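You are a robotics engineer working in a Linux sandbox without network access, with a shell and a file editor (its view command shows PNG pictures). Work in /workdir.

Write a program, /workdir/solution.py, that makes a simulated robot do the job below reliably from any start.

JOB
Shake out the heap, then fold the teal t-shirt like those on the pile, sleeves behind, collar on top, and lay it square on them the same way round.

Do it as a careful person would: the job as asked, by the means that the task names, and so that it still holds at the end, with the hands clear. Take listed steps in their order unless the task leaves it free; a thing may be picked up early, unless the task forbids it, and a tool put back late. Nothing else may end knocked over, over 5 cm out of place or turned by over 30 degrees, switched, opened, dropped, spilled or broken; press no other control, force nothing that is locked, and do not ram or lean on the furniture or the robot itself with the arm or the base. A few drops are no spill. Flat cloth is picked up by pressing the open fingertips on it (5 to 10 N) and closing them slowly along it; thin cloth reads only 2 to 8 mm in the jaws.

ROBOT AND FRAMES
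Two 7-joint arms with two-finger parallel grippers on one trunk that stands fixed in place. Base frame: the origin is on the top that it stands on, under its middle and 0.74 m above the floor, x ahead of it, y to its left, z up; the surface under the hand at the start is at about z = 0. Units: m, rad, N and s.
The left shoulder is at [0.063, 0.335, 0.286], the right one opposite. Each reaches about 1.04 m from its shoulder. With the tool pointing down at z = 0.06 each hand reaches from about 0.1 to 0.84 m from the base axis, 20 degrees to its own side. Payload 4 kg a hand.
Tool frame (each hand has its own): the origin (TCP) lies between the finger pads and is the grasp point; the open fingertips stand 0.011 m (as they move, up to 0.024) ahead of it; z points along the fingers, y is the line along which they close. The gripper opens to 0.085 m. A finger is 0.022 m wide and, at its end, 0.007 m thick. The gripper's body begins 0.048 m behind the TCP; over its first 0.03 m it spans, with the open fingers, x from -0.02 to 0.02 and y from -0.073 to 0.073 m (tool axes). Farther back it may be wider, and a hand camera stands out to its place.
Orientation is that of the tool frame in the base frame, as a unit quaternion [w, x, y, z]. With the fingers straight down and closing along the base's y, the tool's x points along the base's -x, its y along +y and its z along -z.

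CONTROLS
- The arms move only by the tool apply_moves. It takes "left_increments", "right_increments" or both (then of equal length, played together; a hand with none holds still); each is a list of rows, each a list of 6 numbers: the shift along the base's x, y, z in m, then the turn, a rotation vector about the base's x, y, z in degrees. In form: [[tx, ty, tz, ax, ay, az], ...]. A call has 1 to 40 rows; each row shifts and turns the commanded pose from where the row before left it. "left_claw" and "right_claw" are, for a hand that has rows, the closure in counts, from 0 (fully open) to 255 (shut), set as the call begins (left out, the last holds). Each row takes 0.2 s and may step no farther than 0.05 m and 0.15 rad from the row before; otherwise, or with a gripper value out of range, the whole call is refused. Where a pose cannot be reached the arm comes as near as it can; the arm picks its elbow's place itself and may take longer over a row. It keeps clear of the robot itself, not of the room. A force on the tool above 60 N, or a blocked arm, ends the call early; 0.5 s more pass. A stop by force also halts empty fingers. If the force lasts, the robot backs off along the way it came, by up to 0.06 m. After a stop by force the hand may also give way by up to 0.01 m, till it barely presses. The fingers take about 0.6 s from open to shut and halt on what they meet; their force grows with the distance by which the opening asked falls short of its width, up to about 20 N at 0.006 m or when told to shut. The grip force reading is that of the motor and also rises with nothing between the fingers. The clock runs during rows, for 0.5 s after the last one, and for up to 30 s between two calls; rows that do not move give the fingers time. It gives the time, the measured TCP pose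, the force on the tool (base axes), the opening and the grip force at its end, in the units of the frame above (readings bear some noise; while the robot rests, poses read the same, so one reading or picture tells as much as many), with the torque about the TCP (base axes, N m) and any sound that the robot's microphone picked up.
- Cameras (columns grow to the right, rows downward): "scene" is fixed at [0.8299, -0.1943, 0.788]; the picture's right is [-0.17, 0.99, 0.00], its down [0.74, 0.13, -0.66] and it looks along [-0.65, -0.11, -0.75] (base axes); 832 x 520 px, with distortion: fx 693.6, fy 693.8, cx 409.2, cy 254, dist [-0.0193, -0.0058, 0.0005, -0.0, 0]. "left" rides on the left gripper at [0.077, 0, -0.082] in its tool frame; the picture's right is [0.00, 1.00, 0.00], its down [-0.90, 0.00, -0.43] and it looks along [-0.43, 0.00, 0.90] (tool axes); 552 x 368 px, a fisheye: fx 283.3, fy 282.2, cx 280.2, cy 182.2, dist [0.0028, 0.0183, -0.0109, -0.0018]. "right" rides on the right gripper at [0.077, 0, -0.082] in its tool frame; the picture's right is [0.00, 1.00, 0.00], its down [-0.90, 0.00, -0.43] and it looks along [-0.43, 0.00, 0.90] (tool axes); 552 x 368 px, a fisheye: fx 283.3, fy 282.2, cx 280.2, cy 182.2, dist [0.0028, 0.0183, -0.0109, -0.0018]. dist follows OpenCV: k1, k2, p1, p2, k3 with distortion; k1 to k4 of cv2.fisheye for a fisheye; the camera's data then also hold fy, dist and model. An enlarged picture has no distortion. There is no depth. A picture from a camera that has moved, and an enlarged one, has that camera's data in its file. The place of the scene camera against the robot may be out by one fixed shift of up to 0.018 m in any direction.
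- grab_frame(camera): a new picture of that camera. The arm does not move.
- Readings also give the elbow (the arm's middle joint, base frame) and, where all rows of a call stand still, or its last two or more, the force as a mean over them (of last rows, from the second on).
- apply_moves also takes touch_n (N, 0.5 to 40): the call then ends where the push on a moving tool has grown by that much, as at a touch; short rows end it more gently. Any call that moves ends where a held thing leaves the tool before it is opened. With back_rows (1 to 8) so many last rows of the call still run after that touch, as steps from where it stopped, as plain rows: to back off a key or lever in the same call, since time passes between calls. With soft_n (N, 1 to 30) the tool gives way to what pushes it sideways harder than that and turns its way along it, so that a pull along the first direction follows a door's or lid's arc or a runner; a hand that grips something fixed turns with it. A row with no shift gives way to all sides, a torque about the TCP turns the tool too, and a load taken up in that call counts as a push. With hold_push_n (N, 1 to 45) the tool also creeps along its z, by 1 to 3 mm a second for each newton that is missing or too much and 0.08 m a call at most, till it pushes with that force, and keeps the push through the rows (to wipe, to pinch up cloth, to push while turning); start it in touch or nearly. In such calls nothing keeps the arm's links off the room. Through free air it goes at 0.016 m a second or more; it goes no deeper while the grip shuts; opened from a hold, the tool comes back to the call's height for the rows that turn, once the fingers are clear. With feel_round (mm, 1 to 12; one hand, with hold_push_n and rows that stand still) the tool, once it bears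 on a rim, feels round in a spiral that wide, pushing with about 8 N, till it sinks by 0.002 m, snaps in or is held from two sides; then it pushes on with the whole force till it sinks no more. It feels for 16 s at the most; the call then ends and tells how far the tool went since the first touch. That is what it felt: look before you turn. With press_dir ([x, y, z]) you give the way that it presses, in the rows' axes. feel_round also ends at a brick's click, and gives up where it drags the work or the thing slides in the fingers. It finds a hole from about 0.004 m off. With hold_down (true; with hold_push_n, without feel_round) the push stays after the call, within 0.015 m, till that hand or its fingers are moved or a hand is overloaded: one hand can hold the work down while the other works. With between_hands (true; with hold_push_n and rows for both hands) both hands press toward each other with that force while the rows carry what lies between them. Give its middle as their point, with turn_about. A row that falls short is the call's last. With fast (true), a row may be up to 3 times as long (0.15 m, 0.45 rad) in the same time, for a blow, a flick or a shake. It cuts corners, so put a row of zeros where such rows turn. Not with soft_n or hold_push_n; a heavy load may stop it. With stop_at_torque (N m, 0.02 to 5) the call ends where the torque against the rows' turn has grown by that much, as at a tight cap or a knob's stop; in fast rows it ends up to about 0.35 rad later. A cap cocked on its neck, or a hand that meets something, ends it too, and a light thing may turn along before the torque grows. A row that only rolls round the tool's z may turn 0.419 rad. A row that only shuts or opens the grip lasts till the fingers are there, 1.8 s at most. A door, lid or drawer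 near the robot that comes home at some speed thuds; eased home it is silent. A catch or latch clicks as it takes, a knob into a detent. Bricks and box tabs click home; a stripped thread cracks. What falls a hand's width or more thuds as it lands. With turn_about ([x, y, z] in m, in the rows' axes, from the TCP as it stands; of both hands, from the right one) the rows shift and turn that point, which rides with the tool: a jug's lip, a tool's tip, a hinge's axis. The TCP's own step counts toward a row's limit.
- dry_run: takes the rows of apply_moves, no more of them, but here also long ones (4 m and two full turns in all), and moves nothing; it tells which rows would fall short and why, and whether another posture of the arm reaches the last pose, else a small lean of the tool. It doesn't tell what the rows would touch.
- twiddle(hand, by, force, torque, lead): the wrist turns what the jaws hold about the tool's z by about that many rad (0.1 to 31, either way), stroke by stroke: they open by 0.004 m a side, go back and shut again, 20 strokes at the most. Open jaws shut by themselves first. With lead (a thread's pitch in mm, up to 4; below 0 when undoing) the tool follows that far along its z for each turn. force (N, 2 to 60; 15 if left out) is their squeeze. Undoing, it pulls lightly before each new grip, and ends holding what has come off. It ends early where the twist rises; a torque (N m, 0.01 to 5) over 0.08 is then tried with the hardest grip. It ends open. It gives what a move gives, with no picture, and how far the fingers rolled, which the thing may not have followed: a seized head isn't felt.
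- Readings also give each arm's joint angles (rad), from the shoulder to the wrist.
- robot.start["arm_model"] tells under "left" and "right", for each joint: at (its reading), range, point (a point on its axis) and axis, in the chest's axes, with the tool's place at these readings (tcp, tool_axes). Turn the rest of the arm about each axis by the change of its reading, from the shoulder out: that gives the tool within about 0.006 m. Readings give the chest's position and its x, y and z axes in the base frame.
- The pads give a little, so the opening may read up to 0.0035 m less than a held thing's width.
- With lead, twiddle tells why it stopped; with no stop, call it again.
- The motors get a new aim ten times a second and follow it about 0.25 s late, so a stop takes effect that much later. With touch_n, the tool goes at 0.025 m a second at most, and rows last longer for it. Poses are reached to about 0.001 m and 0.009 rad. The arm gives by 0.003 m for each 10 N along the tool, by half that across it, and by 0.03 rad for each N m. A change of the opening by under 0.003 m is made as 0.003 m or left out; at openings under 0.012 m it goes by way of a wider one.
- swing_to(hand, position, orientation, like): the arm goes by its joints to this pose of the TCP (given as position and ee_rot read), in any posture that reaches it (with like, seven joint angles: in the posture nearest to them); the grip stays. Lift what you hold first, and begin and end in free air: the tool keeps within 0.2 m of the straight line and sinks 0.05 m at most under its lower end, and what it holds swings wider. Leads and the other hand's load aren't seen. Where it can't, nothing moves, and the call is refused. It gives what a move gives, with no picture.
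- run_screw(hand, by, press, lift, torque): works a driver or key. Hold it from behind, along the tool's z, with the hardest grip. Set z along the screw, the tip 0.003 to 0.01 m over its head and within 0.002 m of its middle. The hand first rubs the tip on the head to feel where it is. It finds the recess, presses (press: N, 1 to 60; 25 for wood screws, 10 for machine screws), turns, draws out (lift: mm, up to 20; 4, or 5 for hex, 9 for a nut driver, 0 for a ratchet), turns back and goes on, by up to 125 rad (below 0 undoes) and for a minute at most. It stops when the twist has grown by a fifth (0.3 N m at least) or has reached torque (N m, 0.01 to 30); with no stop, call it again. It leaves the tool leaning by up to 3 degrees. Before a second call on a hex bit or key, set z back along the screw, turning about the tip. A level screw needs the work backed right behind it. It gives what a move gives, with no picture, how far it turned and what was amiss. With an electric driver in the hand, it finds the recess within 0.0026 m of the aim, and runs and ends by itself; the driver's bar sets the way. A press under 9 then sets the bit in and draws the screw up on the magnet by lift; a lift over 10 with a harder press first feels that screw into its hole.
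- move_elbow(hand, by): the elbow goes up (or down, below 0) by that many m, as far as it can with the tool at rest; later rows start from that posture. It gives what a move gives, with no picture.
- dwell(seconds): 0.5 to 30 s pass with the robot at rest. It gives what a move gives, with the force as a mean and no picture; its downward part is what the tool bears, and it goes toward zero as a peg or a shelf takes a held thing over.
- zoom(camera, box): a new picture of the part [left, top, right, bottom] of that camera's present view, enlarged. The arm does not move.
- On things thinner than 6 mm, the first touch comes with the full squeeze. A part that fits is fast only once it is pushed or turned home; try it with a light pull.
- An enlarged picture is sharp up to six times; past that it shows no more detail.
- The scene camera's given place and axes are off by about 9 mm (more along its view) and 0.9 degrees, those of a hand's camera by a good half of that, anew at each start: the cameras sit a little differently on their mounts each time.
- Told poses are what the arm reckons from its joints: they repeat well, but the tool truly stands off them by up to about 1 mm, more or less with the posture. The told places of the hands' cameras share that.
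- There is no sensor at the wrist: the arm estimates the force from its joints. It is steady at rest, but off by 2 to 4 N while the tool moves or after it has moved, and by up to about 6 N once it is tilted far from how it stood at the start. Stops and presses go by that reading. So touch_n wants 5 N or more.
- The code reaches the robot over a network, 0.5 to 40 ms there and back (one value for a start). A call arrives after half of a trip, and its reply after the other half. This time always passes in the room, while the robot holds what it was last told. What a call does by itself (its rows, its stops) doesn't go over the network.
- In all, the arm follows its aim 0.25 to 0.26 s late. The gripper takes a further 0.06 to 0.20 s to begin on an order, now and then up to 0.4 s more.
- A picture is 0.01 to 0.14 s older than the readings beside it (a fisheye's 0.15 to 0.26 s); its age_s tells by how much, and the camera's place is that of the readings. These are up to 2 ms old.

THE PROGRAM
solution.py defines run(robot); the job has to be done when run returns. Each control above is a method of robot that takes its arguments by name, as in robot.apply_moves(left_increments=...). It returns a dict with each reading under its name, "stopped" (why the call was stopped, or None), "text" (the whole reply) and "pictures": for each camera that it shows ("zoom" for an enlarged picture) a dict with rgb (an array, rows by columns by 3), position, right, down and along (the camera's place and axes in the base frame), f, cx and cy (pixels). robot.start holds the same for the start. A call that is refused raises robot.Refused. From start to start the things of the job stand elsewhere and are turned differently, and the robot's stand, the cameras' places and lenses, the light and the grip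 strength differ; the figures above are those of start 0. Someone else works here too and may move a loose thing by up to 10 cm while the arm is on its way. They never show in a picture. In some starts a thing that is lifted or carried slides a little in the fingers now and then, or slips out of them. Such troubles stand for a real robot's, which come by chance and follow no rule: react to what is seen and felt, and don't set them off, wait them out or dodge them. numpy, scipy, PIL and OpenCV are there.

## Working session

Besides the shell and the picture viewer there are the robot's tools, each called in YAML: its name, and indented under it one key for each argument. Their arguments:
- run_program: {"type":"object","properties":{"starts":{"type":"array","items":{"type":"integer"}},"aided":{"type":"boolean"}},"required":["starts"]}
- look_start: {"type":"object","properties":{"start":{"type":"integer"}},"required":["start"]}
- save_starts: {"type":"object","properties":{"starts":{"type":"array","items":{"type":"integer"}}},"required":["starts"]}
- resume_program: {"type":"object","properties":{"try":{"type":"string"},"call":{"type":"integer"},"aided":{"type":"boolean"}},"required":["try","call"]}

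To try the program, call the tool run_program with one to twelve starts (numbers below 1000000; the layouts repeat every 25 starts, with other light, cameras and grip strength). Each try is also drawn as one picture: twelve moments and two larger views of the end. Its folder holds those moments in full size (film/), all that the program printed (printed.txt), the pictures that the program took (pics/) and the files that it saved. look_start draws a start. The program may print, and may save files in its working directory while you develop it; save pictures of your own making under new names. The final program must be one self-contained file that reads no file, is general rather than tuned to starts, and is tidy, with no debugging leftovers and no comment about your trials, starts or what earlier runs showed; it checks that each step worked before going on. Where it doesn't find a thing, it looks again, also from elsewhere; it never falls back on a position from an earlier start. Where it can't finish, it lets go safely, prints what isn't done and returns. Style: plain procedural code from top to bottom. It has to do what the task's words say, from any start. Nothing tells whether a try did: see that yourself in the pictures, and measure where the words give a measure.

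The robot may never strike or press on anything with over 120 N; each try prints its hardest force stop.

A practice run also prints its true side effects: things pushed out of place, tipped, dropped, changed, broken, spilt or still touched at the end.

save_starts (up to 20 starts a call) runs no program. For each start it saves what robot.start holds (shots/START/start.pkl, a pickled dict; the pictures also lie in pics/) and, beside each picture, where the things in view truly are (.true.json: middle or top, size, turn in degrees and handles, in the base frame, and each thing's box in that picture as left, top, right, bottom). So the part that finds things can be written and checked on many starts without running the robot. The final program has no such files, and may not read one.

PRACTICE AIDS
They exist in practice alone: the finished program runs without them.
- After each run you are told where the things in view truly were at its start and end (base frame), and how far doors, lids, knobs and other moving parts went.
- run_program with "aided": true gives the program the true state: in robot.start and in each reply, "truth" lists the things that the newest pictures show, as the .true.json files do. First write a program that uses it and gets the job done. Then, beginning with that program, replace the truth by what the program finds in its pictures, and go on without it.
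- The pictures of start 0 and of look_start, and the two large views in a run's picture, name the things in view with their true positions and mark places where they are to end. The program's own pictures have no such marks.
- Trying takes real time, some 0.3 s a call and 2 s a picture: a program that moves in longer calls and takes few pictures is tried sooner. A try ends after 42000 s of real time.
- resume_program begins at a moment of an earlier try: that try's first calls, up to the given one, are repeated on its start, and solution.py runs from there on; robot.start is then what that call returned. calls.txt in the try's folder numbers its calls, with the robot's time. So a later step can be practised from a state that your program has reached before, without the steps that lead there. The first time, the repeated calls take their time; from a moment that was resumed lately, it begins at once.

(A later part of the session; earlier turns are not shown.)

```bash
cd /workdir && cat src/a_motion.py
```

```text
"""Shake out a heaped t-shirt, fold it like those on the pile and lay it square on them.

1. Find the pile, and use its print to true up the right hand's camera.
2. Lift the shirt by a tip, shake it, take its lowest corner too and draw it flat over the table's edge.
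3. Lift it by the shoulders and lay it front up with its lower half tucked under.
4. Lift it along one side fold and lay it on the pile so that both sides and sleeves come under it.
Every step is checked in a picture or in the fingers, and is done again where it failed.
"""
from contextlib import suppress

import cv2
import numpy as np
from scipy.ndimage import gaussian_filter1d
from scipy.optimize import least_squares, minimize
from scipy.spatial.transform import Rotation

HANDS = ("left", "right")
OTHER = {"left": "right", "right": "left"}
SIDE = {"left": 1, "right": -1}
OPEN = 0.085            # full opening of the jaws
TIP = 0.024             # shut fingertips ahead of the TCP
STEPS = 30              # steps of the job, repeats included, before it is given up
HELD = 0.0012           # smallest opening that means cloth in the jaws

# Balls (x, y, z in the tool frame, radius) that cover a hand, and the radii of those along the arm.
HAND_BALLS = np.array([[0, 0, 0, .02], [0, .04, -.06, .025], [0, -.04, -.06, .025], [0, 0, -.11, .045],
                       [0, 0, -.16, .047], [0, 0, -.21, .047], [0, 0, -.26, .05], [.077, 0, -.09, .025],
                       [.06, .025, -.15, .025], [.06, -.025, -.15, .025]])
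RADII = np.r_[[0.05] * 3, [0.058] * 7, [0.052] * 5, HAND_BALLS[:, 3]]

# Balls (base frame) that cover the robot's mast, which leans backward, with its bracket and head.
MAST = np.vstack([np.linspace([-.022, 0, .13, .025], [-.155, 0, .68, .03], 10),
                  [[-.07, 0, .13, .025], [-.115, 0, .13, .025], [-.15, 0, .76, .04],
                   [-.115, .04, .83, .075], [-.115, -.04, .83, .075]]])

# Joint angles through which either arm swings its hand level over the mast's head, to work behind the trunk.
OVER_THE_TOP = np.array([[0.8, -0.1, 0, 1.1, 0, 1.1, 1.2], [0.6, -0.25, -0.3, 0.45, 0, 1.1, 0],
                         [0.45, -0.25, -1.3, 0.45, 0, 0.98, 0], [0.3, -0.22, -2.3, 0.45, 0, 0.9, 0],
                         [0.3, -0.45, -2.4, 1.35, -0.3, 1.45, 0]])

# The job is described in a work frame whose x runs along the pile's shirts, from the collar down. With the
# work ahead of the trunk that is the base frame; behind it, the frame is turned with the pile.
#   lead: the hand on the pile's side, which shakes the shirt     swivel: degrees by which the elbows stand out
#   rear: room behind the shoulders     parked: places out of the way (base frame)     scan: where to look for the pile
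#   over: bounds of the views from above     shake, landing: where the shirt is shaken and where its end comes down
AHEAD = {"lead": "left", "swivel": 0, "rear": 0.26, "parked": {"left": (0.44, 0.44), "right": (0.3, -0.72)},
         "scan": [0.1, -0.15, -0.4, 0.25], "over": ([0.28, -0.6], [0.46, 0]), "shake": (0.38, -0.25),
         "landing": (0.33, -0.47)}
BEHIND = {"lead": "right", "swivel": 30, "rear": 0.1, "parked": {"left": (-0.32, 0.36), "right": (-0.42, -0.42)},
          "scan": [0.25, 0.45, 0.12], "over": ([0.28, -0.1], [0.34, 0]), "shake": (0.44, -0.08),
          "landing": (0.68, -0.15)}
TRUNK_PLACE = (0.2, -0.4)

# The plan view into which all pictures are redrawn: rows run along x, columns along y.
CELL = 0.002
PLAN = np.stack(np.meshgrid(np.arange(-0.1, 0.75, CELL), np.arange(-0.9, 0.7, CELL), indexing="ij"), -1)

# The cut of a t-shirt.
SHIRT_LENGTH = 0.652    # collar tips to hem
SHIRT_WIDTH = 0.48
PRINT_DEPTH = 0.200     # collar tips to the middle of the chest print
SHOULDER = 0.148        # collar tip to the place where a shoulder is held
SLOPE = 23              # degrees by which a shoulder falls away from the collar
HALF_YOKE = np.array([[0.04, 0.014], [0.076, 0], [0.1, 0.017], [0.136, 0.032], [0.174, 0.047], [0.208, 0.062]])
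EASE = 0.01             # a fresh, round fold comes out this much larger than a pressed one
SIDE_GAP = 0.06         # opening with which the side fold is pinched

rig = {}                # the robot, its last reply, its commanded poses and what has been measured


# ---------------------------------------------------------------- geometry

def unit(v):
    return v / (np.linalg.norm(v, axis=-1, keepdims=True) + 1e-12)


def turn(vector):
    return Rotation.from_rotvec(vector).as_matrix()


def turn_between(before, after):
    return Rotation.from_matrix(after @ before.T).as_rotvec()


def bearing(v):
    return np.degrees(np.arctan2(v[1], v[0]))


def axes(yaw):
    """Rows: the level direction with this bearing, and the one to its left."""
    c, s = np.cos(np.radians(yaw)), np.sin(np.radians(yaw))
    return np.array([[c, s], [-s, c]])


def near_angle(angle, wanted, period=360):
    return angle - period * np.round((angle - wanted) / period)


def excess(v):
    return np.maximum(v, 0) ** 2


# ---------------------------------------------------------------- moving

def at(x, y, z, yaw, lean=0, firm=1, tilt=0):
    """A waypoint of the fingertips. yaw is the bearing of the hand's camera side, lean the wanted lean of
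    the fingers toward it, tilt that to its right, and firm how strongly they are kept to the tilt."""
    return np.array([x, y, z, yaw, np.radians(lean), np.radians(tilt), 1 / min(firm, 3), 1 / firm])


def tool_axes(yaw, lean):
    """Tool orientations for yaws and leans (toward the camera side, and across it)."""
    c, s = np.cos(np.radians(yaw)), np.sin(np.radians(yaw))
    x, y = np.stack([c, s, 0 * c], -1), np.stack([s, -c, 0 * c], -1)
    tilt = lean[..., :1] * y - lean[..., 1:] * x
    return turn(tilt.reshape(-1, 3)).reshape(tilt.shape + (3,)) @ np.stack([x, y, np.cross(x, y)], -1)


def where(hand):
    """The commanded pose of a hand as a waypoint."""
    tcp, frame = rig["aim"][hand]
    normal = np.cross([0, 0, -1], frame[:, 2])
    tilt = unit(normal) * np.arctan2(np.linalg.norm(normal), -frame[2, 2])
    upright = turn(-tilt) @ frame
    return np.r_[tcp + TIP * frame[:, 2], bearing(upright[:, 0]), tilt @ upright[:, 1], -tilt @ upright[:, 0], 1, 1]


def outward(hand, point):
    """The yaw at which an arm's wrist is untwisted over a point: about its bearing from the shoulder."""
    return bearing(np.asarray(point)[:2] - rig["shoulder"][hand][:2]) + SIDE[hand] * rig["swivel"]


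def to_work(points):
    return np.array(points) @ rig["work"] + rig["origin"]


def set_work_frame(yaw, origin=(0, 0)):
    """Work in a frame turned by yaw from the base's, in which the base's origin is at this place."""
    rig.update(work=turn([0, 0, np.radians(yaw)]), origin=np.r_[origin, 0])
    start = rig["robot"].start
    for hand in HANDS:
        joints = np.array(start["arm_model"][hand]["point"]) + start["chest position"]
        rig["shoulder"][hand] = to_work(np.r_[joints[0, :2], joints[1, 2]])
    read_aims()


def read_aims():
    for hand in HANDS:
        w, x, y, z = rig["reply"][hand + "_ee_rot"]
        frame = Rotation.from_quat([x, y, z, w]).as_matrix()
        rig["aim"][hand] = to_work(rig["reply"][hand + "_position"]), rig["work"].T @ frame


def arm_balls(hand, tips, frames):
    """Centres of balls along an arm in its plain posture, and how far the poses strain its joints."""
    upper, fore, palm = rig["links"]
    shoulder = rig["shoulder"][hand]
    tcp = tips - TIP * frames[..., 2]
    wrist = tcp - palm * frames[..., 2]
    line = unit(wrist - shoulder)
    reach = np.linalg.norm(wrist - shoulder, axis=-1)
    cos = np.clip((upper ** 2 + reach ** 2 - fore ** 2) / (2 * upper * reach), -1, 0.999)[..., None]
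    up, swivel = unit([0, 0, 1] - line * line[..., 2:]), np.radians(SIDE[hand] * rig["swivel"])
    elbow = shoulder + upper * (cos * line + np.sqrt(1 - cos ** 2) * (np.cos(swivel) * up + np.sin(swivel) * np.cross(line, up)))
    bend = np.arccos(np.clip((unit(wrist - elbow) * frames[..., 2]).sum(-1), -1, 1))
    strain = (excess(reach - (upper + fore - 0.02)) + excess(0.265 - reach) + 0.05 * excess(bend - 1.9)
              + 0.2 * excess(0.13 - reach * np.hypot(line[..., 0], line[..., 1])))
    foot = shoulder * [1, 1, 0] + np.outer([0.04, 0.12, 0.2], [0, 0, 1])
    balls = [np.broadcast_to(foot, wrist.shape[:-1] + (3, 3)),
             shoulder + np.linspace(0, 1, 7)[:, None] * (elbow - shoulder)[..., None, :],
             elbow[..., None, :] + np.linspace(0.2, 1, 5)[:, None] * (wrist - elbow)[..., None, :],
             tcp[..., None, :] + HAND_BALLS[:, :3] @ np.swapaxes(frames, -1, -2)]
    return np.concatenate(balls, -2), strain


def crowding(path, leans):
    """For each step of a path: squared lack of reach, and of room between the arms, to the mast and behind."""
    balls, total, rear = [], 0, rig["shoulder"]["right"][0] - rig["rear"]
    for i, hand in enumerate(HANDS):
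        p, strain = arm_balls(hand, path[:, i, :3], tool_axes(path[:, i, 3], leans[..., i, :]))
        own = np.linalg.norm(p[..., 15:, None, :] - p[..., None, :7, :], axis=-1) - RADII[15:, None] - RADII[:7]
        total = total + strain + excess(0.02 - own).sum((-1, -2))
        mast = np.linalg.norm(p[..., None, :] - to_work(MAST[:, :3]), axis=-1) - RADII[:, None] - MAST[:, 3]
        trunk = np.linalg.norm((p - to_work([-0.01, 0, 0]))[..., :2], axis=-1) - RADII
        total = total + excess(0.03 - mast).sum((-1, -2)) + excess(0.075 - trunk).sum(-1)
        total = total + excess(RADII + rear - p[..., 0]).sum(-1)
        balls.append(p)
    room = np.linalg.norm(balls[0][..., :, None, :] - balls[1][..., None, :, :], axis=-1) - RADII[:, None] - RADII
    return total + excess(0.035 - room).sum((-1, -2))


def plan(ways):
    """Tool poses along the waypoints, with the hands leant just enough to reach and to clear each other."""
    count = max(len(way) for way in ways.values())
    corners = []
    for hand in HANDS:
        way = [where(hand)] + list(ways.get(hand, []))
        way = np.array(way + way[-1:] * (count + 1 - len(way)))
        way[0, 6:] = np.maximum(way[1, 6:], 0.2)
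        way[:, 3] = [near_angle(point[3], outward(hand, point)) for point in way]
        corners.append(way)
    corners = np.stack(corners, 1)
    path = []
    for a, b in zip(corners, corners[1:]):
        steps = int(max(np.linalg.norm((b - a)[:, :3], axis=1).max() / 0.12, np.abs(b - a)[:, 3].max() / 60)) + 1
        path += [a + (b - a) * (k + 1) / steps for k in range(steps)]
    path = np.array(path)
    first = corners[0, :, 4:6]
    moving = np.array([[hand in ways] for hand in HANDS])
    probes = np.vstack([np.zeros(4), 1e-4 * np.eye(4)]).reshape(5, 1, 2, 2)

    def cost(flat):
        leans = flat.reshape(-1, 2, 2)
        crowd = 2000 * crowding(path, leans + probes)
        change = np.diff(np.concatenate([first[None], leans]), axis=0)
        off = leans - path[..., 4:6]
        slope = ((crowd[1:] - crowd[0]).T / 1e-4).reshape(-1, 2, 2) + 2 * off / path[..., 6:] + 4 * change
        slope[:-1] -= 4 * change[1:]
        return crowd[0].sum() + (off ** 2 / path[..., 6:]).sum() + 2 * (change ** 2).sum(), (slope * moving).ravel()

    guess = np.where(moving, (path[..., 4:6] + first) / 2, first)
    leans = minimize(cost, guess.ravel(), jac=True, method="L-BFGS-B", options={"maxiter": 80, "ftol": 1e-5}).x
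    leans = leans.reshape(-1, 2, 2)
    if crowding(path, leans).max() > 0.025 ** 2:
        raise RuntimeError("the arms have no room for a move")
    return {hand: [(tip - TIP * frame[:, 2], frame)
                   for tip, frame in zip(path[:, i, :3], tool_axes(path[:, i, 3], leans[:, i]))]
            for i, hand in enumerate(HANDS) if hand in ways}


def joint_signs(hand):
    return np.array([-SIDE[hand], 1, SIDE[hand], 1, SIDE[hand], 1, SIDE[hand]])


def plain_posture(hand, point):
    """Joint angles at a waypoint with the elbow up and nothing twisted; bent over backward behind the trunk."""
    frame = tool_axes(point[3], point[4:6])
    upper, fore = unit(np.diff(arm_balls(hand, point[:3], frame)[0][[3, 9, 14]], axis=0)) @ rig["work"].T
    hinge, elbow = unit(np.cross(upper, fore)), np.arccos(upper @ fore)
    upper_frame = np.array([np.cross(hinge, upper), hinge, upper]).T
    wrist_turn = (upper_frame @ turn([0, elbow, 0])).T @ rig["work"] @ frame * [-1, -1, 1]
    shoulder, wrist = Rotation.from_matrix([upper_frame, wrist_turn]).as_euler("ZYZ")
    if rig["behind"] or abs(shoulder[2]) > np.pi / 2:
        shoulder = shoulder * [1, -1, 1] + [np.pi, 0, np.pi]
    if abs(wrist[0]) > 2:
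        wrist = wrist * [1, -1, 1] + [np.pi, 0, np.pi]
    return near_angle(np.r_[shoulder, elbow, wrist], 0, 2 * np.pi) * joint_signs(hand)


def swing(hand, tcp, frame, joints):
    """Go to a pose by the joints, into the posture nearest to these joint angles."""
    quaternion = Rotation.from_matrix(rig["work"] @ frame).as_quat()
    rig["reply"] = rig["robot"].swing_to(hand=hand, position=(rig["work"] @ (tcp - rig["origin"])).tolist(),
                                         orientation=np.roll(quaternion, 1).tolist(), like=joints.tolist())
    rig["aim"][hand] = tcp, frame
    if rig["reply"]["stopped"]:
        read_aims()
        raise RuntimeError(rig["reply"]["stopped"])


def swing_to_point(hand, point):
    frame = tool_axes(point[3], point[4:6])
    swing(hand, point[:3] - TIP * frame[:, 2], frame, plain_posture(hand, point))


def swing_to_joints(hand, joints):
    angles = joints * joint_signs(hand)
    upper = rig["work"].T @ Rotation.from_euler("ZYZ", angles[:3]).as_matrix()
    fore = upper @ turn([0, angles[3], 0])
    frame = fore @ Rotation.from_euler("ZYZ", angles[4:]).as_matrix() * [-1, -1, 1]
    swing(hand, rig["shoulder"][hand] + rig["links"] @ [upper[:, 2], fore[:, 2], frame[:, 2]], frame, joints)


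def untwist(hands, most):
    """Elbows wander as the hands move: bring back those whose upper arm is twisted by more than most."""
    for hand in hands:
        twist = rig["reply"][hand + "_joint angles"][2] - plain_posture(hand, where(hand))[2]
        if abs(twist) > most and where(hand)[2] > 0.12:
            with suppress(rig["robot"].Refused):
                swing_to_point(hand, where(hand))


def play(rows, gaps=None, fast=False):
    """Send rows to the robot; gives how many of them were reached."""
    claws = {hand + "_claw": int(round(255 * (1 - gap / OPEN))) for hand, gap in (gaps or {}).items()}
    count = len(next(iter(rows.values())))
    for i in range(0, count, 40):
        part = {hand + "_increments": (np.reshape(own[i:i + 40], (-1, 3)) @ rig["work"].T).reshape(-1, 6).tolist()
                for hand, own in rows.items()}
        reply = rig["reply"] = rig["robot"].apply_moves(**part, **claws, fast=fast)
        short = [int(reply[key].split()[1].strip(",")) for key in reply if "out of reach" in key]
        if reply["stopped"] or short:
            read_aims()
            if reply["stopped"]:
                raise RuntimeError(reply["stopped"])
            return i + min(short) - 1
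    return count


def follow(poses, speed, gaps=None, tries=3):
    """Move the tools through poses together, at an even speed with a soft start and end."""
    poses = {hand: [rig["aim"][hand]] + way for hand, way in poses.items()}
    spin = min(max(3.5 * speed, 0.7), 1.8)
    spans = np.max([[max(np.linalg.norm(b[0] - a[0]) / speed, np.linalg.norm(turn_between(a[1], b[1])) / spin)
                     for a, b in zip(way, way[1:])] for way in poses.values()], axis=0) / 0.2 + 1e-6
    shares = np.ones(int(np.ceil(spans.sum())))
    if len(shares) > 3:
        shares = np.r_[0.5, shares[1:], 0.5]
    marks = np.interp(np.cumsum(shares) / shares.sum() * spans.sum(), np.r_[0, np.cumsum(spans)], range(len(spans) + 1))
    stations, rows = {}, {}
    for hand, way in poses.items():
        own = stations[hand] = way[:1]
        for mark in marks:
            i = min(int(mark), len(spans) - 1)
            a, b = way[i:i + 2]
            own.append((a[0] + (mark - i) * (b[0] - a[0]), turn((mark - i) * turn_between(a[1], b[1])) @ a[1]))
        rows[hand] = [np.r_[b[0] - a[0], np.degrees(turn_between(a[1], b[1]))] for a, b in zip(own, own[1:])]
    size = np.array(list(rows.values()))
    fast = np.linalg.norm(size[..., :3], axis=-1).max() > 0.0499 or np.linalg.norm(size[..., 3:], axis=-1).max() > 8.5
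    reached = play(rows, gaps, bool(fast))
    if reached == len(marks):
        rig["aim"].update({hand: way[-1] for hand, way in poses.items()})
    elif tries > 1:
        untwist(HANDS, 0)
        follow({hand: own[reached + 1:] for hand, own in stations.items()}, speed, gaps, tries - 1)
    else:
        raise RuntimeError("a hand fell short of its aim")


def move(ways, speed=0.45, gaps=None):
    if not all(holds(hand) for hand in HANDS):
        untwist(HANDS, 0.9)
    follow(plan(ways), speed, gaps)


def set_jaws(gaps):
    play({hand: [np.zeros(6)] for hand in gaps}, gaps)


def holds(hand):
    return HELD < rig["reply"][hand + "_finger_gap"] < 0.025


def pinch(spots, gap, height=0.0):
    """Press the open fingertips on the cloth at each hand's (x, y, yaw) and shut them slowly along it."""
    def pressing(hand, opening):
        frame = rig["aim"][hand][1]
        ahead = TIP - 0.013 * (max(opening - 0.008, 0) / 0.077) ** 2
        tip = np.r_[spots[hand][:2], height - 0.001 + 0.011 * abs(frame[2, 0]) + opening / 2 * abs(frame[2, 1])]
        return [(tip - ahead * frame[:, 2], frame)]

    move({hand: [at(x, y, height + 0.13, yaw, firm=3)] for hand, (x, y, yaw) in spots.items()},
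         gaps=dict.fromkeys(spots, gap))
    untwist(spots, 0.35)
    move({hand: [at(x, y, height + 0.06, yaw, firm=30), at(x, y, height + 0.012, yaw, firm=300)]
          for hand, (x, y, yaw) in spots.items()}, 0.2)
    follow({hand: pressing(hand, gap) for hand in spots}, 0.045)
    for opening in np.linspace(gap, 0, round(gap / 0.015) + 1)[1:]:
        with suppress(RuntimeError):    # cloth that gives way between the closing jaws can end a row
            follow({hand: pressing(hand, opening) for hand in spots}, 0.2, dict.fromkeys(spots, opening))
    set_jaws(dict.fromkeys(spots, 0))
    if not all(holds(hand) for hand in spots):
        let_go(spots)
        raise RuntimeError("the fingers shut on nothing")


def let_go(hands, gap=0.04):
    """Open the jaws and rise clear of the cloth."""
    set_jaws(dict.fromkeys(hands, gap))
    move({hand: [at(*where(hand)[:2], max(where(hand)[2], 0.15), where(hand)[3], firm=3)] for hand in hands}, 0.3)


def parked(hand):
    place = to_work([*rig["parked"][hand], 0.3])
    return at(*place, outward(hand, place))
```

```bash
cd /workdir && cat src/b_see.py; cat src/wrap.py; cat src/build.sh
```

```text
# ---------------------------------------------------------------- seeing

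def pixels(picture, points, mount=np.zeros(6)):
    """Where points show in a hand's fisheye picture; mount is the camera's shift and turn on its mount."""
    frame = np.array([picture["right"], picture["down"], picture["along"]])
    local = ((points - np.array(picture["position"])) @ frame.T - mount[:3]) @ turn(mount[3:])
    radius = np.hypot(local[..., 0], local[..., 1]) + 1e-12
    angle = np.arctan2(radius, local[..., 2])
    bent = angle * np.polyval(np.r_[picture["dist"][::-1], 1], np.minimum(angle, 1.2) ** 2)
    return local[..., :2] * (bent / radius)[..., None] * [picture["f"], picture["fy"]] + [picture["cx"], picture["cy"]]


def take_picture(hand):
    """A picture from a hand's camera, once the arm has come to rest."""
    rig["reply"] = rig["robot"].dwell(seconds=0.5)
    picture = rig["robot"].grab_frame(camera=hand)["pictures"][hand]
    turned = {name: np.array(picture[name]) @ rig["work"] for name in ("right", "down", "along")}
    return dict(picture, **turned, position=to_work(picture["position"]), hand=hand)


def balanced(rgb):
    """The colours of a picture, scaled so that the bright table top is a neutral grey."""
    light = rgb.sum(-1)
    return (rgb * (200 / np.median(rgb[light >= np.percentile(light, 85)], axis=0))).astype(np.float32)


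def plan_view(picture, height):
    """The picture redrawn as seen from straight above, true for things at this height."""
    points = np.dstack([PLAN, np.full(PLAN.shape[:2], height)])
    uv = pixels(picture, points, rig["mount"][picture["hand"]]).astype(np.float32)
    return cv2.remap(balanced(picture["rgb"]), uv[..., 0], uv[..., 1], cv2.INTER_LINEAR)


def disc(radius):
    return cv2.getStructuringElement(cv2.MORPH_ELLIPSE, (2 * round(radius / CELL) + 1,) * 2)


def teal_tint(rgb):
    colour = cv2.GaussianBlur(rgb, (0, 0), 0.7)
    return (colour[..., 1:].min(-1) - colour[..., 0]) / (colour.sum(-1) + 30)


def work_is_behind(picture):
    """Whether the teal things in a picture of the scene lie behind the trunk."""
    teal = (teal_tint(balanced(picture["rgb"])) > 0.06).astype(np.uint8)
    rows, columns = np.nonzero(cv2.morphologyEx(teal, cv2.MORPH_OPEN, np.ones((7, 7))))
    rays = (np.c_[columns - picture["cx"], rows - picture["cy"], 0 * rows + picture["f"]]
            @ [picture["right"], picture["down"], picture["along"]])
    return len(rays) > 0 and np.median(picture["position"][0] - picture["position"][2] * rays[:, 0] / rays[:, 2]) < 0


def teal_patches(view, region=True):
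    """Filled masks of the teal things in a plan view, largest first."""
    tint = teal_tint(view)
    teal = tint > 0.45 * np.median(np.r_[tint[tint > 0.07], 0.1])
    teal = cv2.morphologyEx((teal & region).astype(np.uint8), cv2.MORPH_OPEN, disc(CELL))
    rims = sorted(cv2.findContours(teal, cv2.RETR_EXTERNAL, cv2.CHAIN_APPROX_NONE)[0], key=cv2.contourArea)[::-1]
    return [cv2.drawContours(np.zeros_like(teal), [rim], 0, 1, -1) for rim in rims
            if cv2.contourArea(rim) * CELL ** 2 > 0.002]


def outline(patch):
    """The rim of a patch, anticlockwise, with one point a cell."""
    rim = max(cv2.findContours(patch, cv2.RETR_EXTERNAL, cv2.CHAIN_APPROX_NONE)[0], key=len)[:, 0]
    rim = gaussian_filter1d(PLAN[rim[:, 1], rim[:, 0]], 1.2, axis=0, mode="wrap")
    if cv2.contourArea(rim.astype(np.float32), True) < 0:
        rim = rim[::-1]
    run_of = np.r_[0, np.cumsum(np.linalg.norm(np.diff(rim, axis=0), axis=1))]
    return np.stack([np.interp(np.arange(0, run_of[-1], CELL), run_of, column) for column in rim.T], 1)


def find_print(view, patch):
    """The white chest print on a patch as two points on its long axis, right one first, or None."""
    inside = cv2.erode(patch, disc(0.012)) > 0
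    if not inside.any():
        return None
    red = view[..., 0]
    cloth, brightest = np.median(red[inside]), np.percentile(red[inside], 99.7)
    if brightest < 1.45 * cloth:
        return None
    white = np.clip((red - cloth) / (brightest - cloth) - 0.3, 0, 0.5) * inside
    count, labels = cv2.connectedComponents(cv2.dilate((white > 0.1).astype(np.uint8), disc(0.012)))
    for label in sorted(range(1, count), key=lambda k: -white[labels == k].sum())[:3]:
        points, weights = PLAN[labels == label], white[labels == label]
        middle = np.average(points, axis=0, weights=weights)
        spread, directions = np.linalg.eigh(np.cov(points.T, aweights=weights, bias=True))
        if 0.006 ** 2 < spread[0] < 0.024 ** 2 and 0.028 ** 2 < spread[1] < 0.055 ** 2:
            arm = directions[:, 1] * np.sqrt(spread[1]) * (1 if directions[1, 1] > 0 else -1)
            return np.array([middle - arm, middle + arm])
    return None


def find_pile(picture, height):
    """The teal oblong with a print on it: its middle, yaw (from collar to fold), length, width and print."""
    view = plan_view(picture, height)
    for patch in teal_patches(view):
        rim, mark = outline(patch), find_print(view, patch)
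        _, sides, angle = cv2.minAreaRect(rim.astype(np.float32))
        if mark is None or patch.sum() * CELL ** 2 < 0.8 * np.prod(sides) or not 0.2 < min(sides) <= max(sides) < 0.45:
            continue
        yaw = near_angle(angle, bearing(mark[1] - mark[0]) - 90, 90)
        along, across = axes(yaw) @ (rim - mark.mean(0)).T
        left, right = (np.median(across[(abs(along) < 0.12) & (across * side > 0)]) for side in (1, -1))
        collar, fold = along.min(), np.median(along[(abs(across) < 0.1) & (along > 0)])
        middle = mark.mean(0) + np.array([collar + fold, left + right]) / 2 @ axes(yaw)
        return {"middle": middle, "yaw": yaw, "length": fold - collar, "width": left - right, "top": height,
                "print": mark, "slant": bearing(mark[1] - mark[0]) - yaw, "near": rim[:, 1].min()}
    return None


def true_up_camera(pictures, height):
    """Fit the right camera's seat to views of the pile's print from all round; gives the pile's height."""
    seen = []
    for picture in pictures:
        view = plan_view(picture, height)
        for patch in teal_patches(view):
            mark = find_print(view, patch)
            if mark is not None and np.linalg.norm(mark - rig["pile"]["print"], axis=1).max() < 0.05:
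                seen.append((picture, pixels(picture, np.c_[mark, [height] * 2])))
    if len(seen) < 4:
        return None

    def misfit(x):
        mark = np.c_[x[6:10].reshape(2, 2), [x[10]] * 2]
        off = np.array([pixels(picture, mark, x[:6]) - uv for picture, uv in seen])
        return np.r_[off.mean(1).ravel() / 0.4, (off[:, 1] - off[:, 0]).ravel() / 1.5, x[:3] / 0.004, x[3:6] / 0.008]

    fit = least_squares(misfit, np.r_[np.zeros(6), rig["pile"]["print"].ravel(), height], x_scale=0.01)
    if np.abs(fit.fun).max() > 5:
        return None
    rig["mount"]["right"] = fit.x[:6]
    return fit.x[10]


def find_table_edge(picture):
    """x of the table's far edge: where its bright top ends, beside the pile."""
    x, y = PLAN[:, 0, 0], PLAN[0, :, 1]
    red = plan_view(picture, 0)[:, (y < rig["pile"]["near"] - 0.03) & (y > -0.65), 0]
    light = np.percentile(red, 60, axis=1)
    in_view = np.roll(red.min(1) > 0, -5) & (x > rig["pile"]["middle"][0] + 0.05)
    return x[np.argmin(gaussian_filter1d(light, 1.5, order=1) * in_view)]


def beside_pile():
    """Mask of the part of the plan view in which the shirt is worked on."""
    behind = PLAN[..., 0] < rig["pile"]["middle"][0] - rig["pile"]["length"] / 2 - 0.04
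    return (PLAN[..., 1] > -0.85) & ((PLAN[..., 1] < rig["pile"]["near"] - 0.015) | behind)


def grip_on_tip(patch, tip, depth=0.042):
    """(x, y, yaw) for pinching a tip of cloth: a little inside it, closing where the cloth is narrowest."""
    cloth = PLAN[patch > 0]
    spot = cloth[np.linalg.norm(cloth - tip, axis=1) < depth].mean(0)
    near = cloth[np.linalg.norm(cloth - spot, axis=1) < 0.06] - spot
    yaw = min(range(0, 180, 10), key=lambda a: np.exp(-(near @ axes(a)[0] / 0.02) ** 2).sum())
    return spot[0], spot[1], yaw


def find_tip(patch, toward):
    """The point of a patch that stands out farthest, the more so toward a side, among those that can be pinched."""
    free = (PLAN[..., 0] < rig["edge"] - 0.015) & (PLAN[..., 1] < rig["pile"]["near"] - 0.04) & (PLAN[..., 1] > -0.73)
    for foot, room in [(rig["origin"], 0.15), (to_work([-0.11, 0, 0]), 0.09)] + [(p, 0.17) for p in rig["shoulder"].values()]:
        free &= np.linalg.norm(PLAN - foot[:2], axis=-1) > room
    score = np.linalg.norm(PLAN - PLAN[patch > 0].mean(0) + toward, axis=-1) * patch * free
    return PLAN.reshape(-1, 2)[score.argmax()] if score.any() else None


def find_yoke(rim, reach=5):
    """Indices of the two collar tips on an outline that shows the neck and both shoulders, or None.
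    reach is how many points of HALF_YOKE beyond the neck have to match on each side."""
    count = len(rim)
    before, after = unit(rim - np.roll(rim, 7, 0)), unit(np.roll(rim, -7, 0) - rim)
    bend = np.arctan2(before[:, 0] * after[:, 1] - before[:, 1] * after[:, 0], (before * after).sum(1))
    tips = np.flatnonzero((bend > 0.5) & (bend >= np.max([np.roll(bend, k) for k in range(-6, 7)], axis=0)))
    half = HALF_YOKE[:reach + 1]
    shape = np.vstack([half[::-1] * [-1, 1], [[0, 0.019]], half]) @ [1, 1j]
    steps = np.round(np.array([0, 0.03, 0.07, 0.11, SHOULDER])[:reach] / CELL).astype(int)
    best, least = None, 0.0026 * reach
    for a in tips:
        for b in a + (tips - a) % count:
            if not 0.13 < (b - a) * CELL < 0.21:
                continue
            points = rim[np.r_[a - steps[::-1], a + (b - a) * np.arange(1, 4) // 4, b + steps] % count] @ [1, 1j]
            points, model = points - points.mean(), shape - shape.mean()
            points = points * np.exp(-1j * np.angle(points @ model.conj()))
            dip = (points[reach + 1] - (points[reach - 1] + points[reach + 3]) / 2).imag
            misfit = np.sqrt(np.mean(np.abs(points - model) ** 2))
            if dip > 0.008 and misfit < least:
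                best, least = (a, b), misfit
    return best


def find_shoulders(view, patch):
    """Each hand's (x, y, yaw) for pinching a shoulder so that the shirt will hang facing along x, or None."""
    rim = outline(patch)
    yoke = find_yoke(rim)
    if yoke is None:
        return None
    spots = []
    for i in (yoke[0] - round(SHOULDER / CELL), yoke[1] + round(SHOULDER / CELL)):
        yaw = bearing(rim[(i + 12) % len(rim)] - rim[(i - 12) % len(rim)])
        spots.append(np.r_[rim[i % len(rim)] + 0.01 * axes(yaw)[1], yaw])
    collar = rim[np.array(yoke) % len(rim)]
    chest = collar.mean(0) + 0.17 * axes(bearing(collar[1] - collar[0]))[1]
    red = view[(np.linalg.norm(PLAN - chest, axis=-1) < 0.07) & (cv2.erode(patch, disc(0.012)) > 0), 0]
    front_up = (red > 1.6 * np.median(view[patch > 0, 0])).sum() > 60
    lead, other = rig["lead"], OTHER[rig["lead"]]
    spots = dict(zip((lead, other) if front_up else (other, lead), spots))
    line = (spots[other] - spots[lead])[:2]
    crossed = unit(line) @ unit(rig["shoulder"][other] - rig["shoulder"][lead])[:2] < 0.6
    if crossed or max(spots[lead][0], spots[other][0]) > rig["edge"] - 0.02:
        return None
    return {hand: (x, y, near_angle(yaw, bearing(line), 180)) for hand, (x, y, yaw) in spots.items()}


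def find_half_fold(view, patch):
    """A shirt lying front up with its lower half under it: middle of the fold, yaw toward it and length."""
    mark = find_print(view, patch)
    if mark is None:
        return None
    rim, chest = outline(patch), mark.mean(0)
    yaw = bearing(mark[1] - mark[0]) - rig["pile"]["slant"]
    along, across = axes(yaw) @ (rim - chest).T
    on_fold = (along > 0) & (abs(across) < 0.15)
    slope, depth = np.polyfit(across[on_fold], along[on_fold], 1)
    bow = np.abs(along[on_fold] - depth - slope * across[on_fold]).max()
    if abs(yaw) > 20 or bow > 0.015 or min(across.max(), -across.min()) < 0.19:
        return None
    yaw -= np.degrees(np.arctan(slope)) / 2
    collar = np.array([-PRINT_DEPTH, 0])
    yoke = find_yoke(rim, 2)
    if yoke is not None:
        seen = axes(yaw) @ (rim[np.array(yoke) % len(rim)].mean(0) - chest)
        collar = seen if np.linalg.norm(seen - collar) < 0.025 else collar
    return {"fold": chest + np.array([depth, collar[1] / 2]) @ axes(yaw), "yaw": yaw, "length": depth - collar[0],
            "skew": slope}



def find_overhang(picture):
    """The same for a half-folded shirt lying across the pile, from its print and the side that is on the table."""
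    pile = rig["pile"]
    view = plan_view(picture, pile["top"])
    whole, beside = teal_patches(view), teal_patches(plan_view(picture, 0.004), PLAN[..., 1] < pile["near"] - 0.03)
    mark = find_print(view, whole[0]) if whole and beside else None
    if mark is None:
        return None
    yaw = bearing(mark[1] - mark[0]) - pile["slant"]
    along, across = axes(yaw) @ (outline(beside[0]) - mark.mean(0)).T
    on_fold, on_side = along > along.max() - 0.02, (abs(along - along.max() + 0.06) < 0.03) & (across < -0.17)
    if abs(yaw) > 20 or not on_side.any():
        return None
    depth, middle = np.median(along[on_fold]), np.median(across[on_side]) + SHIRT_WIDTH / 2
    return {"fold": mark.mean(0) + np.array([depth, middle]) @ axes(yaw), "yaw": yaw, "length": depth + PRINT_DEPTH,
            "skew": 0}


# ======================= dev wrapper =======================
import os, time, pickle, inspect
np.set_printoptions(precision=3, suppress=True, linewidth=220, legacy="1.25")
_run = run
D = dict(n=0, calls=0, t0=time.time(), limit=1e9)
class Stop(Exception): pass
def log(*a):
    with open("log.txt", "a") as f: _print(*a, file=f)
_print = print
def print(*a):
    log("PRINT", *a); D["prints"] = D.get("prints", 0) + 1
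    if D["prints"] <= 3: _print(*a)
def short(v):
    if isinstance(v, dict): return {k: short(x) for k, x in v.items()} if "rgb" not in v else "pic"
    if isinstance(v, np.ndarray): return np.round(v, 4).tolist() if v.size < 20 else "arr"
    if isinstance(v, (list, tuple)): return [short(x) for x in v]
    if isinstance(v, (float, np.floating)): return round(float(v), 4)
    return v
class Proxy:
    def __init__(s, r):
        s.r = r; s.Refused = r.Refused; s.start = r.start
        if "arm_model" not in s.start:
            z = pickle.load(open("/workdir/shots/0/start.pkl", "rb")); s.start = {**z, **s.start}
    def __getattr__(s, name):
        def f(**k):
            try: r = getattr(s.r, name)(**k)
            except s.Refused as e:
                log("   !! refused", name, e); raise
            D["calls"] += 1
            with open("trace.pkl", "ab") as o: pickle.dump((name, k, {x: r[x] for x in r if x not in ("pictures", "truth")}), o)
            who = [x.function for x in inspect.stack(0)[1:] if x.function not in ("play", "follow", "move", "f", "g", "take_picture", "look_beside")][:2]
            if name == "grab_frame":
                D["n"] += 1; cam = k["camera"]; tag = f"p{D['n']:03d}_{cam}_{D.pop('tag', None) or who[-1]}"
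                p = r["pictures"][cam]; p = dict(p, hand=cam, mount=rig["mount"].get(cam), position=to_work(p["position"]), **{n: np.array(p[n]) @ rig["work"] for n in ("right", "down", "along")})
                p["rig"] = {n: v for n, v in rig.items() if n not in ("robot", "reply")}
                T = [dict(t, **{n: np.round(to_work(np.c_[t[n], np.zeros(len(t[n]))] if np.shape(t[n])[-1] == 2 else t[n]), 3).tolist() for n in ("own_corners", "neck", "centre", "corners") if n in t}, **({"yaw": (t["yaw"] - bearing(rig["work"][:, 0])) % 180} if t.get("yaw") is not None else {})) for t in r.get("truth") or []]
                pickle.dump((p, T), open(tag + ".pkl", "wb"))
                log("  ", tag, "call", D["calls"])
            else:
                log(f"[{time.time()-D['t0']:.0f}s t={r['t']:.1f} c{D['calls']}] {'' if name == 'apply_moves' else name} {'<'.join(who)}", *[f"| {h[0]} {to_work(r[h+'_position'])} F{np.round(r[h+'_ft_force']).astype(int)} g{r[h+'_finger_gap']*1000:.1f}/{r[h+'_gripper_force']:.0f} q{np.round(r[h+'_joint angles'],1)}" for h in HANDS])
                if r["stopped"]: log("   !! stopped", r["stopped"])
                for key in r:
                    if "reach" in key or "sound" in key or "slid" in key: log("   !!", key, r[key])
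                if r["t"] > D["limit"]: raise Stop()
            return r
        return f
def traced(name):
    fn = globals()[name]
    def g(*a, **k):
        r = fn(*a, **k); log("  ->", name, short(r)); return r
    globals()[name] = g
def snap(tag, *cams):
    for c in cams: D["tag"] = tag; rig["robot"].grab_frame(camera=c)
def run(robot):
    D["start"] = int(os.getcwd().split("start")[-1].split("_")[0])
    for n in ("find_pile", "true_up_camera", "find_table_edge", "find_tip", "grip_on_tip", "find_shoulders", "find_half_fold", "find_overhang", "take_lowest_corner", "lies_square"):
        if n in globals(): traced(n)
    try:
        experiment(Proxy(robot))
    except Stop:
        print("dev time limit")
    log("mount", rig["mount"]["right"])
#!/bin/bash
cd /workdir/src; cat a_motion.py b_see.py c_job.py > sol.py
if [ -n "$1" ]; then cat sol.py wrap.py $1 > ../solution.py; else cp sol.py ../solution.py; fi
```

run_program:
  starts: [602,603,606,618,627,628,631,643,652,653,656,668]
  aided: true

```text
start 602: the program ran to its end; ended at 210 s after 118 calls; force stops 0; side effects: none; picture: runs/023_start602/film.png
truly, at the start (base frame, m): teal t-shirt middle [-0.188, 0.038, 0.041], its own corners (two of the hem, then the upper outer ends) [[-0.246, -0.038, 0.009], [-0.198, 0.06, 0.001], [-0.173, -0.099, 0.008], [-0.287, 0.03, 0.001]], the middle of its top edge [-0.088, 0.089, 0.004], 12% lying open
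truly, at the end (base frame, m): teal t-shirt middle [-0.529, -0.256, 0.051], its own corners (two of the hem, then the upper outer ends) [[-0.391, -0.335, 0.041], [-0.465, -0.347, 0.041], [-0.48, -0.255, 0.04], [-0.481, -0.313, 0.05]], the middle of its top edge [-0.404, -0.387, 0.041], 29% lying open; folded teal t-shirt middle [-0.504, -0.268, 0.029], turned -135.0 degrees; folded teal t-shirt middle [-0.489, -0.278, 0.009], turned -137.0 degrees
The shirt lies folded on the pile.

start 603: the program ran to its end; ended at 216 s after 123 calls; force stops 0; side effects: none; picture: runs/023_start603/film.png
truly, at the start (base frame, m): teal t-shirt middle [-0.188, 0.038, 0.041], its own corners (two of the hem, then the upper outer ends) [[-0.246, -0.038, 0.009], [-0.198, 0.06, 0.001], [-0.173, -0.099, 0.008], [-0.287, 0.03, 0.001]], the middle of its top edge [-0.088, 0.089, 0.004], 12% lying open
truly, at the end (base frame, m): teal t-shirt middle [-0.54, -0.289, 0.05], its own corners (two of the hem, then the upper outer ends) [[-0.351, -0.366, 0.041], [-0.446, -0.397, 0.041], [-0.494, -0.298, 0.04], [-0.539, -0.336, 0.048]], the middle of its top edge [-0.416, -0.411, 0.063], 28% lying open; folded teal t-shirt middle [-0.526, -0.289, 0.029], turned -132.0 degrees; folded teal t-shirt middle [-0.51, -0.295, 0.009], turned -135.0 degrees
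The shirt lies folded on the pile.

start 606: the program ran to its end; ended at 201 s after 116 calls; force stops 0; side effects: none; picture: runs/023_start606/film.png
truly, at the start (base frame, m): teal t-shirt middle [-0.188, 0.038, 0.041], its own corners (two of the hem, then the upper outer ends) [[-0.246, -0.038, 0.009], [-0.198, 0.06, 0.001], [-0.173, -0.099, 0.008], [-0.287, 0.03, 0.001]], the middle of its top edge [-0.088, 0.089, 0.004], 12% lying open
truly, at the end (base frame, m): teal t-shirt middle [-0.519, -0.266, 0.055], its own corners (two of the hem, then the upper outer ends) [[-0.389, -0.348, 0.041], [-0.446, -0.311, 0.041], [-0.494, -0.277, 0.04], [-0.48, -0.341, 0.042]], the middle of its top edge [-0.434, -0.327, 0.065], 26% lying open; folded teal t-shirt middle [-0.499, -0.268, 0.029], turned -134.0 degrees; folded teal t-shirt middle [-0.484, -0.278, 0.009], turned -137.0 degrees
The shirt lies folded on the pile.

start 618: the program ran to its end; ended at 211 s after 117 calls; force stops 0; side effects: none; picture: runs/023_start618/film.png
truly, at the start (base frame, m): teal t-shirt middle [-0.188, 0.038, 0.041], its own corners (two of the hem, then the upper outer ends) [[-0.246, -0.038, 0.009], [-0.198, 0.06, 0.001], [-0.173, -0.099, 0.008], [-0.287, 0.03, 0.001]], the middle of its top edge [-0.088, 0.089, 0.004], 12% lying open
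truly, at the end (base frame, m): teal t-shirt middle [-0.51, -0.275, 0.051], its own corners (two of the hem, then the upper outer ends) [[-0.373, -0.347, 0.041], [-0.428, -0.397, 0.047], [-0.479, -0.279, 0.04], [-0.505, -0.361, 0.049]], the middle of its top edge [-0.376, -0.394, 0.042], 28% lying open; folded teal t-shirt middle [-0.502, -0.265, 0.029], turned -133.0 degrees; folded teal t-shirt middle [-0.486, -0.272, 0.009], turned -135.0 degrees
The shirt lies folded on the pile.

start 627: the program ran to its end; ended at 207 s after 123 calls; force stops 0; side effects: none; picture: runs/023_start627/film.png
truly, at the start (base frame, m): teal t-shirt middle [-0.188, 0.038, 0.041], its own corners (two of the hem, then the upper outer ends) [[-0.246, -0.038, 0.009], [-0.198, 0.06, 0.001], [-0.173, -0.099, 0.008], [-0.287, 0.03, 0.001]], the middle of its top edge [-0.088, 0.089, 0.004], 12% lying open
truly, at the end (base frame, m): teal t-shirt middle [-0.512, -0.275, 0.05], its own corners (two of the hem, then the upper outer ends) [[-0.33, -0.337, 0.041], [-0.44, -0.379, 0.041], [-0.45, -0.292, 0.04], [-0.511, -0.32, 0.051]], the middle of its top edge [-0.377, -0.4, 0.042], 30% lying open; folded teal t-shirt middle [-0.508, -0.271, 0.029], turned -135.0 degrees; folded teal t-shirt middle [-0.493, -0.281, 0.009], turned -137.0 degrees
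The shirt lies folded on the pile.

start 628: the program ran to its end; ended at 224 s after 126 calls; force stops 0; side effects: none; picture: runs/023_start628/film.png
truly, at the start (base frame, m): teal t-shirt middle [-0.188, 0.038, 0.041], its own corners (two of the hem, then the upper outer ends) [[-0.246, -0.038, 0.009], [-0.198, 0.06, 0.001], [-0.173, -0.099, 0.008], [-0.287, 0.03, 0.001]], the middle of its top edge [-0.088, 0.089, 0.004], 12% lying open
truly, at the end (base frame, m): teal t-shirt middle [-0.553, -0.284, 0.051], its own corners (two of the hem, then the upper outer ends) [[-0.387, -0.359, 0.041], [-0.49, -0.382, 0.041], [-0.527, -0.281, 0.04], [-0.527, -0.338, 0.049]], the middle of its top edge [-0.446, -0.382, 0.053], 28% lying open; folded teal t-shirt middle [-0.526, -0.289, 0.029], turned -132.0 degrees; folded teal t-shirt middle [-0.51, -0.295, 0.009], turned -135.0 degrees
The shirt lies folded on the pile.

start 631: the program ran to its end; ended at 202 s after 116 calls; force stops 0; side effects: none; picture: runs/023_start631/film.png
truly, at the start (base frame, m): teal t-shirt middle [-0.188, 0.038, 0.041], its own corners (two of the hem, then the upper outer ends) [[-0.246, -0.038, 0.009], [-0.198, 0.06, 0.001], [-0.173, -0.099, 0.008], [-0.287, 0.03, 0.001]], the middle of its top edge [-0.088, 0.089, 0.004], 12% lying open
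truly, at the end (base frame, m): teal t-shirt middle [-0.515, -0.272, 0.053], its own corners (two of the hem, then the upper outer ends) [[-0.377, -0.358, 0.041], [-0.457, -0.373, 0.048], [-0.486, -0.269, 0.04], [-0.491, -0.339, 0.056]], the middle of its top edge [-0.429, -0.355, 0.057], 26% lying open; folded teal t-shirt middle [-0.499, -0.269, 0.029], turned -134.0 degrees; folded teal t-shirt middle [-0.484, -0.278, 0.009], turned -137.0 degrees
The shirt lies folded on the pile.

start 643: the program ran to its end; ended at 219 s after 120 calls; force stops 0; side effects: none; picture: runs/023_start643/film.png
truly, at the start (base frame, m): teal t-shirt middle [-0.188, 0.038, 0.041], its own corners (two of the hem, then the upper outer ends) [[-0.246, -0.038, 0.009], [-0.198, 0.06, 0.001], [-0.173, -0.099, 0.008], [-0.287, 0.03, 0.001]], the middle of its top edge [-0.088, 0.089, 0.004], 12% lying open
truly, at the end (base frame, m): teal t-shirt middle [-0.51, -0.272, 0.051], its own corners (two of the hem, then the upper outer ends) [[-0.345, -0.337, 0.041], [-0.434, -0.368, 0.041], [-0.444, -0.288, 0.04], [-0.504, -0.33, 0.052]], the middle of its top edge [-0.376, -0.398, 0.045], 29% lying open; folded teal t-shirt middle [-0.503, -0.267, 0.029], turned -133.0 degrees; folded teal t-shirt middle [-0.487, -0.275, 0.009], turned -136.0 degrees
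The shirt lies folded on the pile.

start 652: the program ran to its end; ended at 211 s after 117 calls; force stops 0; side effects: none; picture: runs/023_start652/film.png
truly, at the start (base frame, m): teal t-shirt middle [-0.188, 0.038, 0.041], its own corners (two of the hem, then the upper outer ends) [[-0.246, -0.038, 0.009], [-0.198, 0.06, 0.001], [-0.173, -0.099, 0.008], [-0.287, 0.03, 0.001]], the middle of its top edge [-0.088, 0.089, 0.004], 12% lying open
truly, at the end (base frame, m): teal t-shirt middle [-0.525, -0.269, 0.05], its own corners (two of the hem, then the upper outer ends) [[-0.36, -0.343, 0.041], [-0.457, -0.396, 0.041], [-0.482, -0.278, 0.04], [-0.526, -0.327, 0.048]], the middle of its top edge [-0.39, -0.396, 0.051], 29% lying open; folded teal t-shirt middle [-0.508, -0.271, 0.029], turned -135.0 degrees; folded teal t-shirt middle [-0.493, -0.281, 0.009], turned -137.0 degrees
The shirt lies folded on the pile.

start 653: the program ran to its end; ended at 148 s after 78 calls; force stops 0; side effects: staff tee is still touched; picture: runs/023_start653/film.png
truly, at the start (base frame, m): teal t-shirt middle [-0.188, 0.038, 0.041], its own corners (two of the hem, then the upper outer ends) [[-0.246, -0.038, 0.009], [-0.198, 0.06, 0.001], [-0.173, -0.099, 0.008], [-0.287, 0.03, 0.001]], the middle of its top edge [-0.088, 0.089, 0.004], 12% lying open
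truly, at the end (base frame, m): teal t-shirt middle [-0.03, 0.008, 0.031], its own corners (two of the hem, then the upper outer ends) [[0.112, 0.157, 0.008], [-0.047, 0.128, 0.015], [-0.196, -0.31, 0.004], [0.059, 0.18, 0.032]], the middle of its top edge [-0.063, 0.014, 0.09], 22% lying open
dev time limit

start 656: the program ran to its end; ended at 203 s after 116 calls; force stops 0; side effects: none; picture: runs/023_start656/film.png
truly, at the start (base frame, m): teal t-shirt middle [-0.188, 0.038, 0.041], its own corners (two of the hem, then the upper outer ends) [[-0.246, -0.038, 0.009], [-0.198, 0.06, 0.001], [-0.173, -0.099, 0.008], [-0.287, 0.03, 0.001]], the middle of its top edge [-0.088, 0.089, 0.004], 12% lying open
truly, at the end (base frame, m): teal t-shirt middle [-0.509, -0.268, 0.053], its own corners (two of the hem, then the upper outer ends) [[-0.371, -0.339, 0.041], [-0.433, -0.396, 0.041], [-0.453, -0.289, 0.041], [-0.519, -0.314, 0.052]], the middle of its top edge [-0.372, -0.392, 0.053], 28% lying open; folded teal t-shirt middle [-0.499, -0.269, 0.029], turned -134.0 degrees; folded teal t-shirt middle [-0.484, -0.278, 0.009], turned -137.0 degrees
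The shirt lies folded on the pile.

start 668: the program ran to its end; ended at 131 s after 69 calls; force stops 0; side effects: staff tee is still touched; picture: runs/023_start668/film.png
truly, at the start (base frame, m): teal t-shirt middle [-0.188, 0.038, 0.041], its own corners (two of the hem, then the upper outer ends) [[-0.246, -0.038, 0.009], [-0.198, 0.06, 0.001], [-0.173, -0.099, 0.008], [-0.287, 0.03, 0.001]], the middle of its top edge [-0.088, 0.089, 0.004], 12% lying open
truly, at the end (base frame, m): teal t-shirt middle [0.004, -0.002, 0.038], its own corners (two of the hem, then the upper outer ends) [[0.047, 0.162, 0.005], [-0.022, 0.184, 0.004], [-0.089, -0.349, 0.016], [0.147, 0.112, 0.061]], the middle of its top edge [-0.022, -0.042, 0.064], 20% lying open
dev time limit
```

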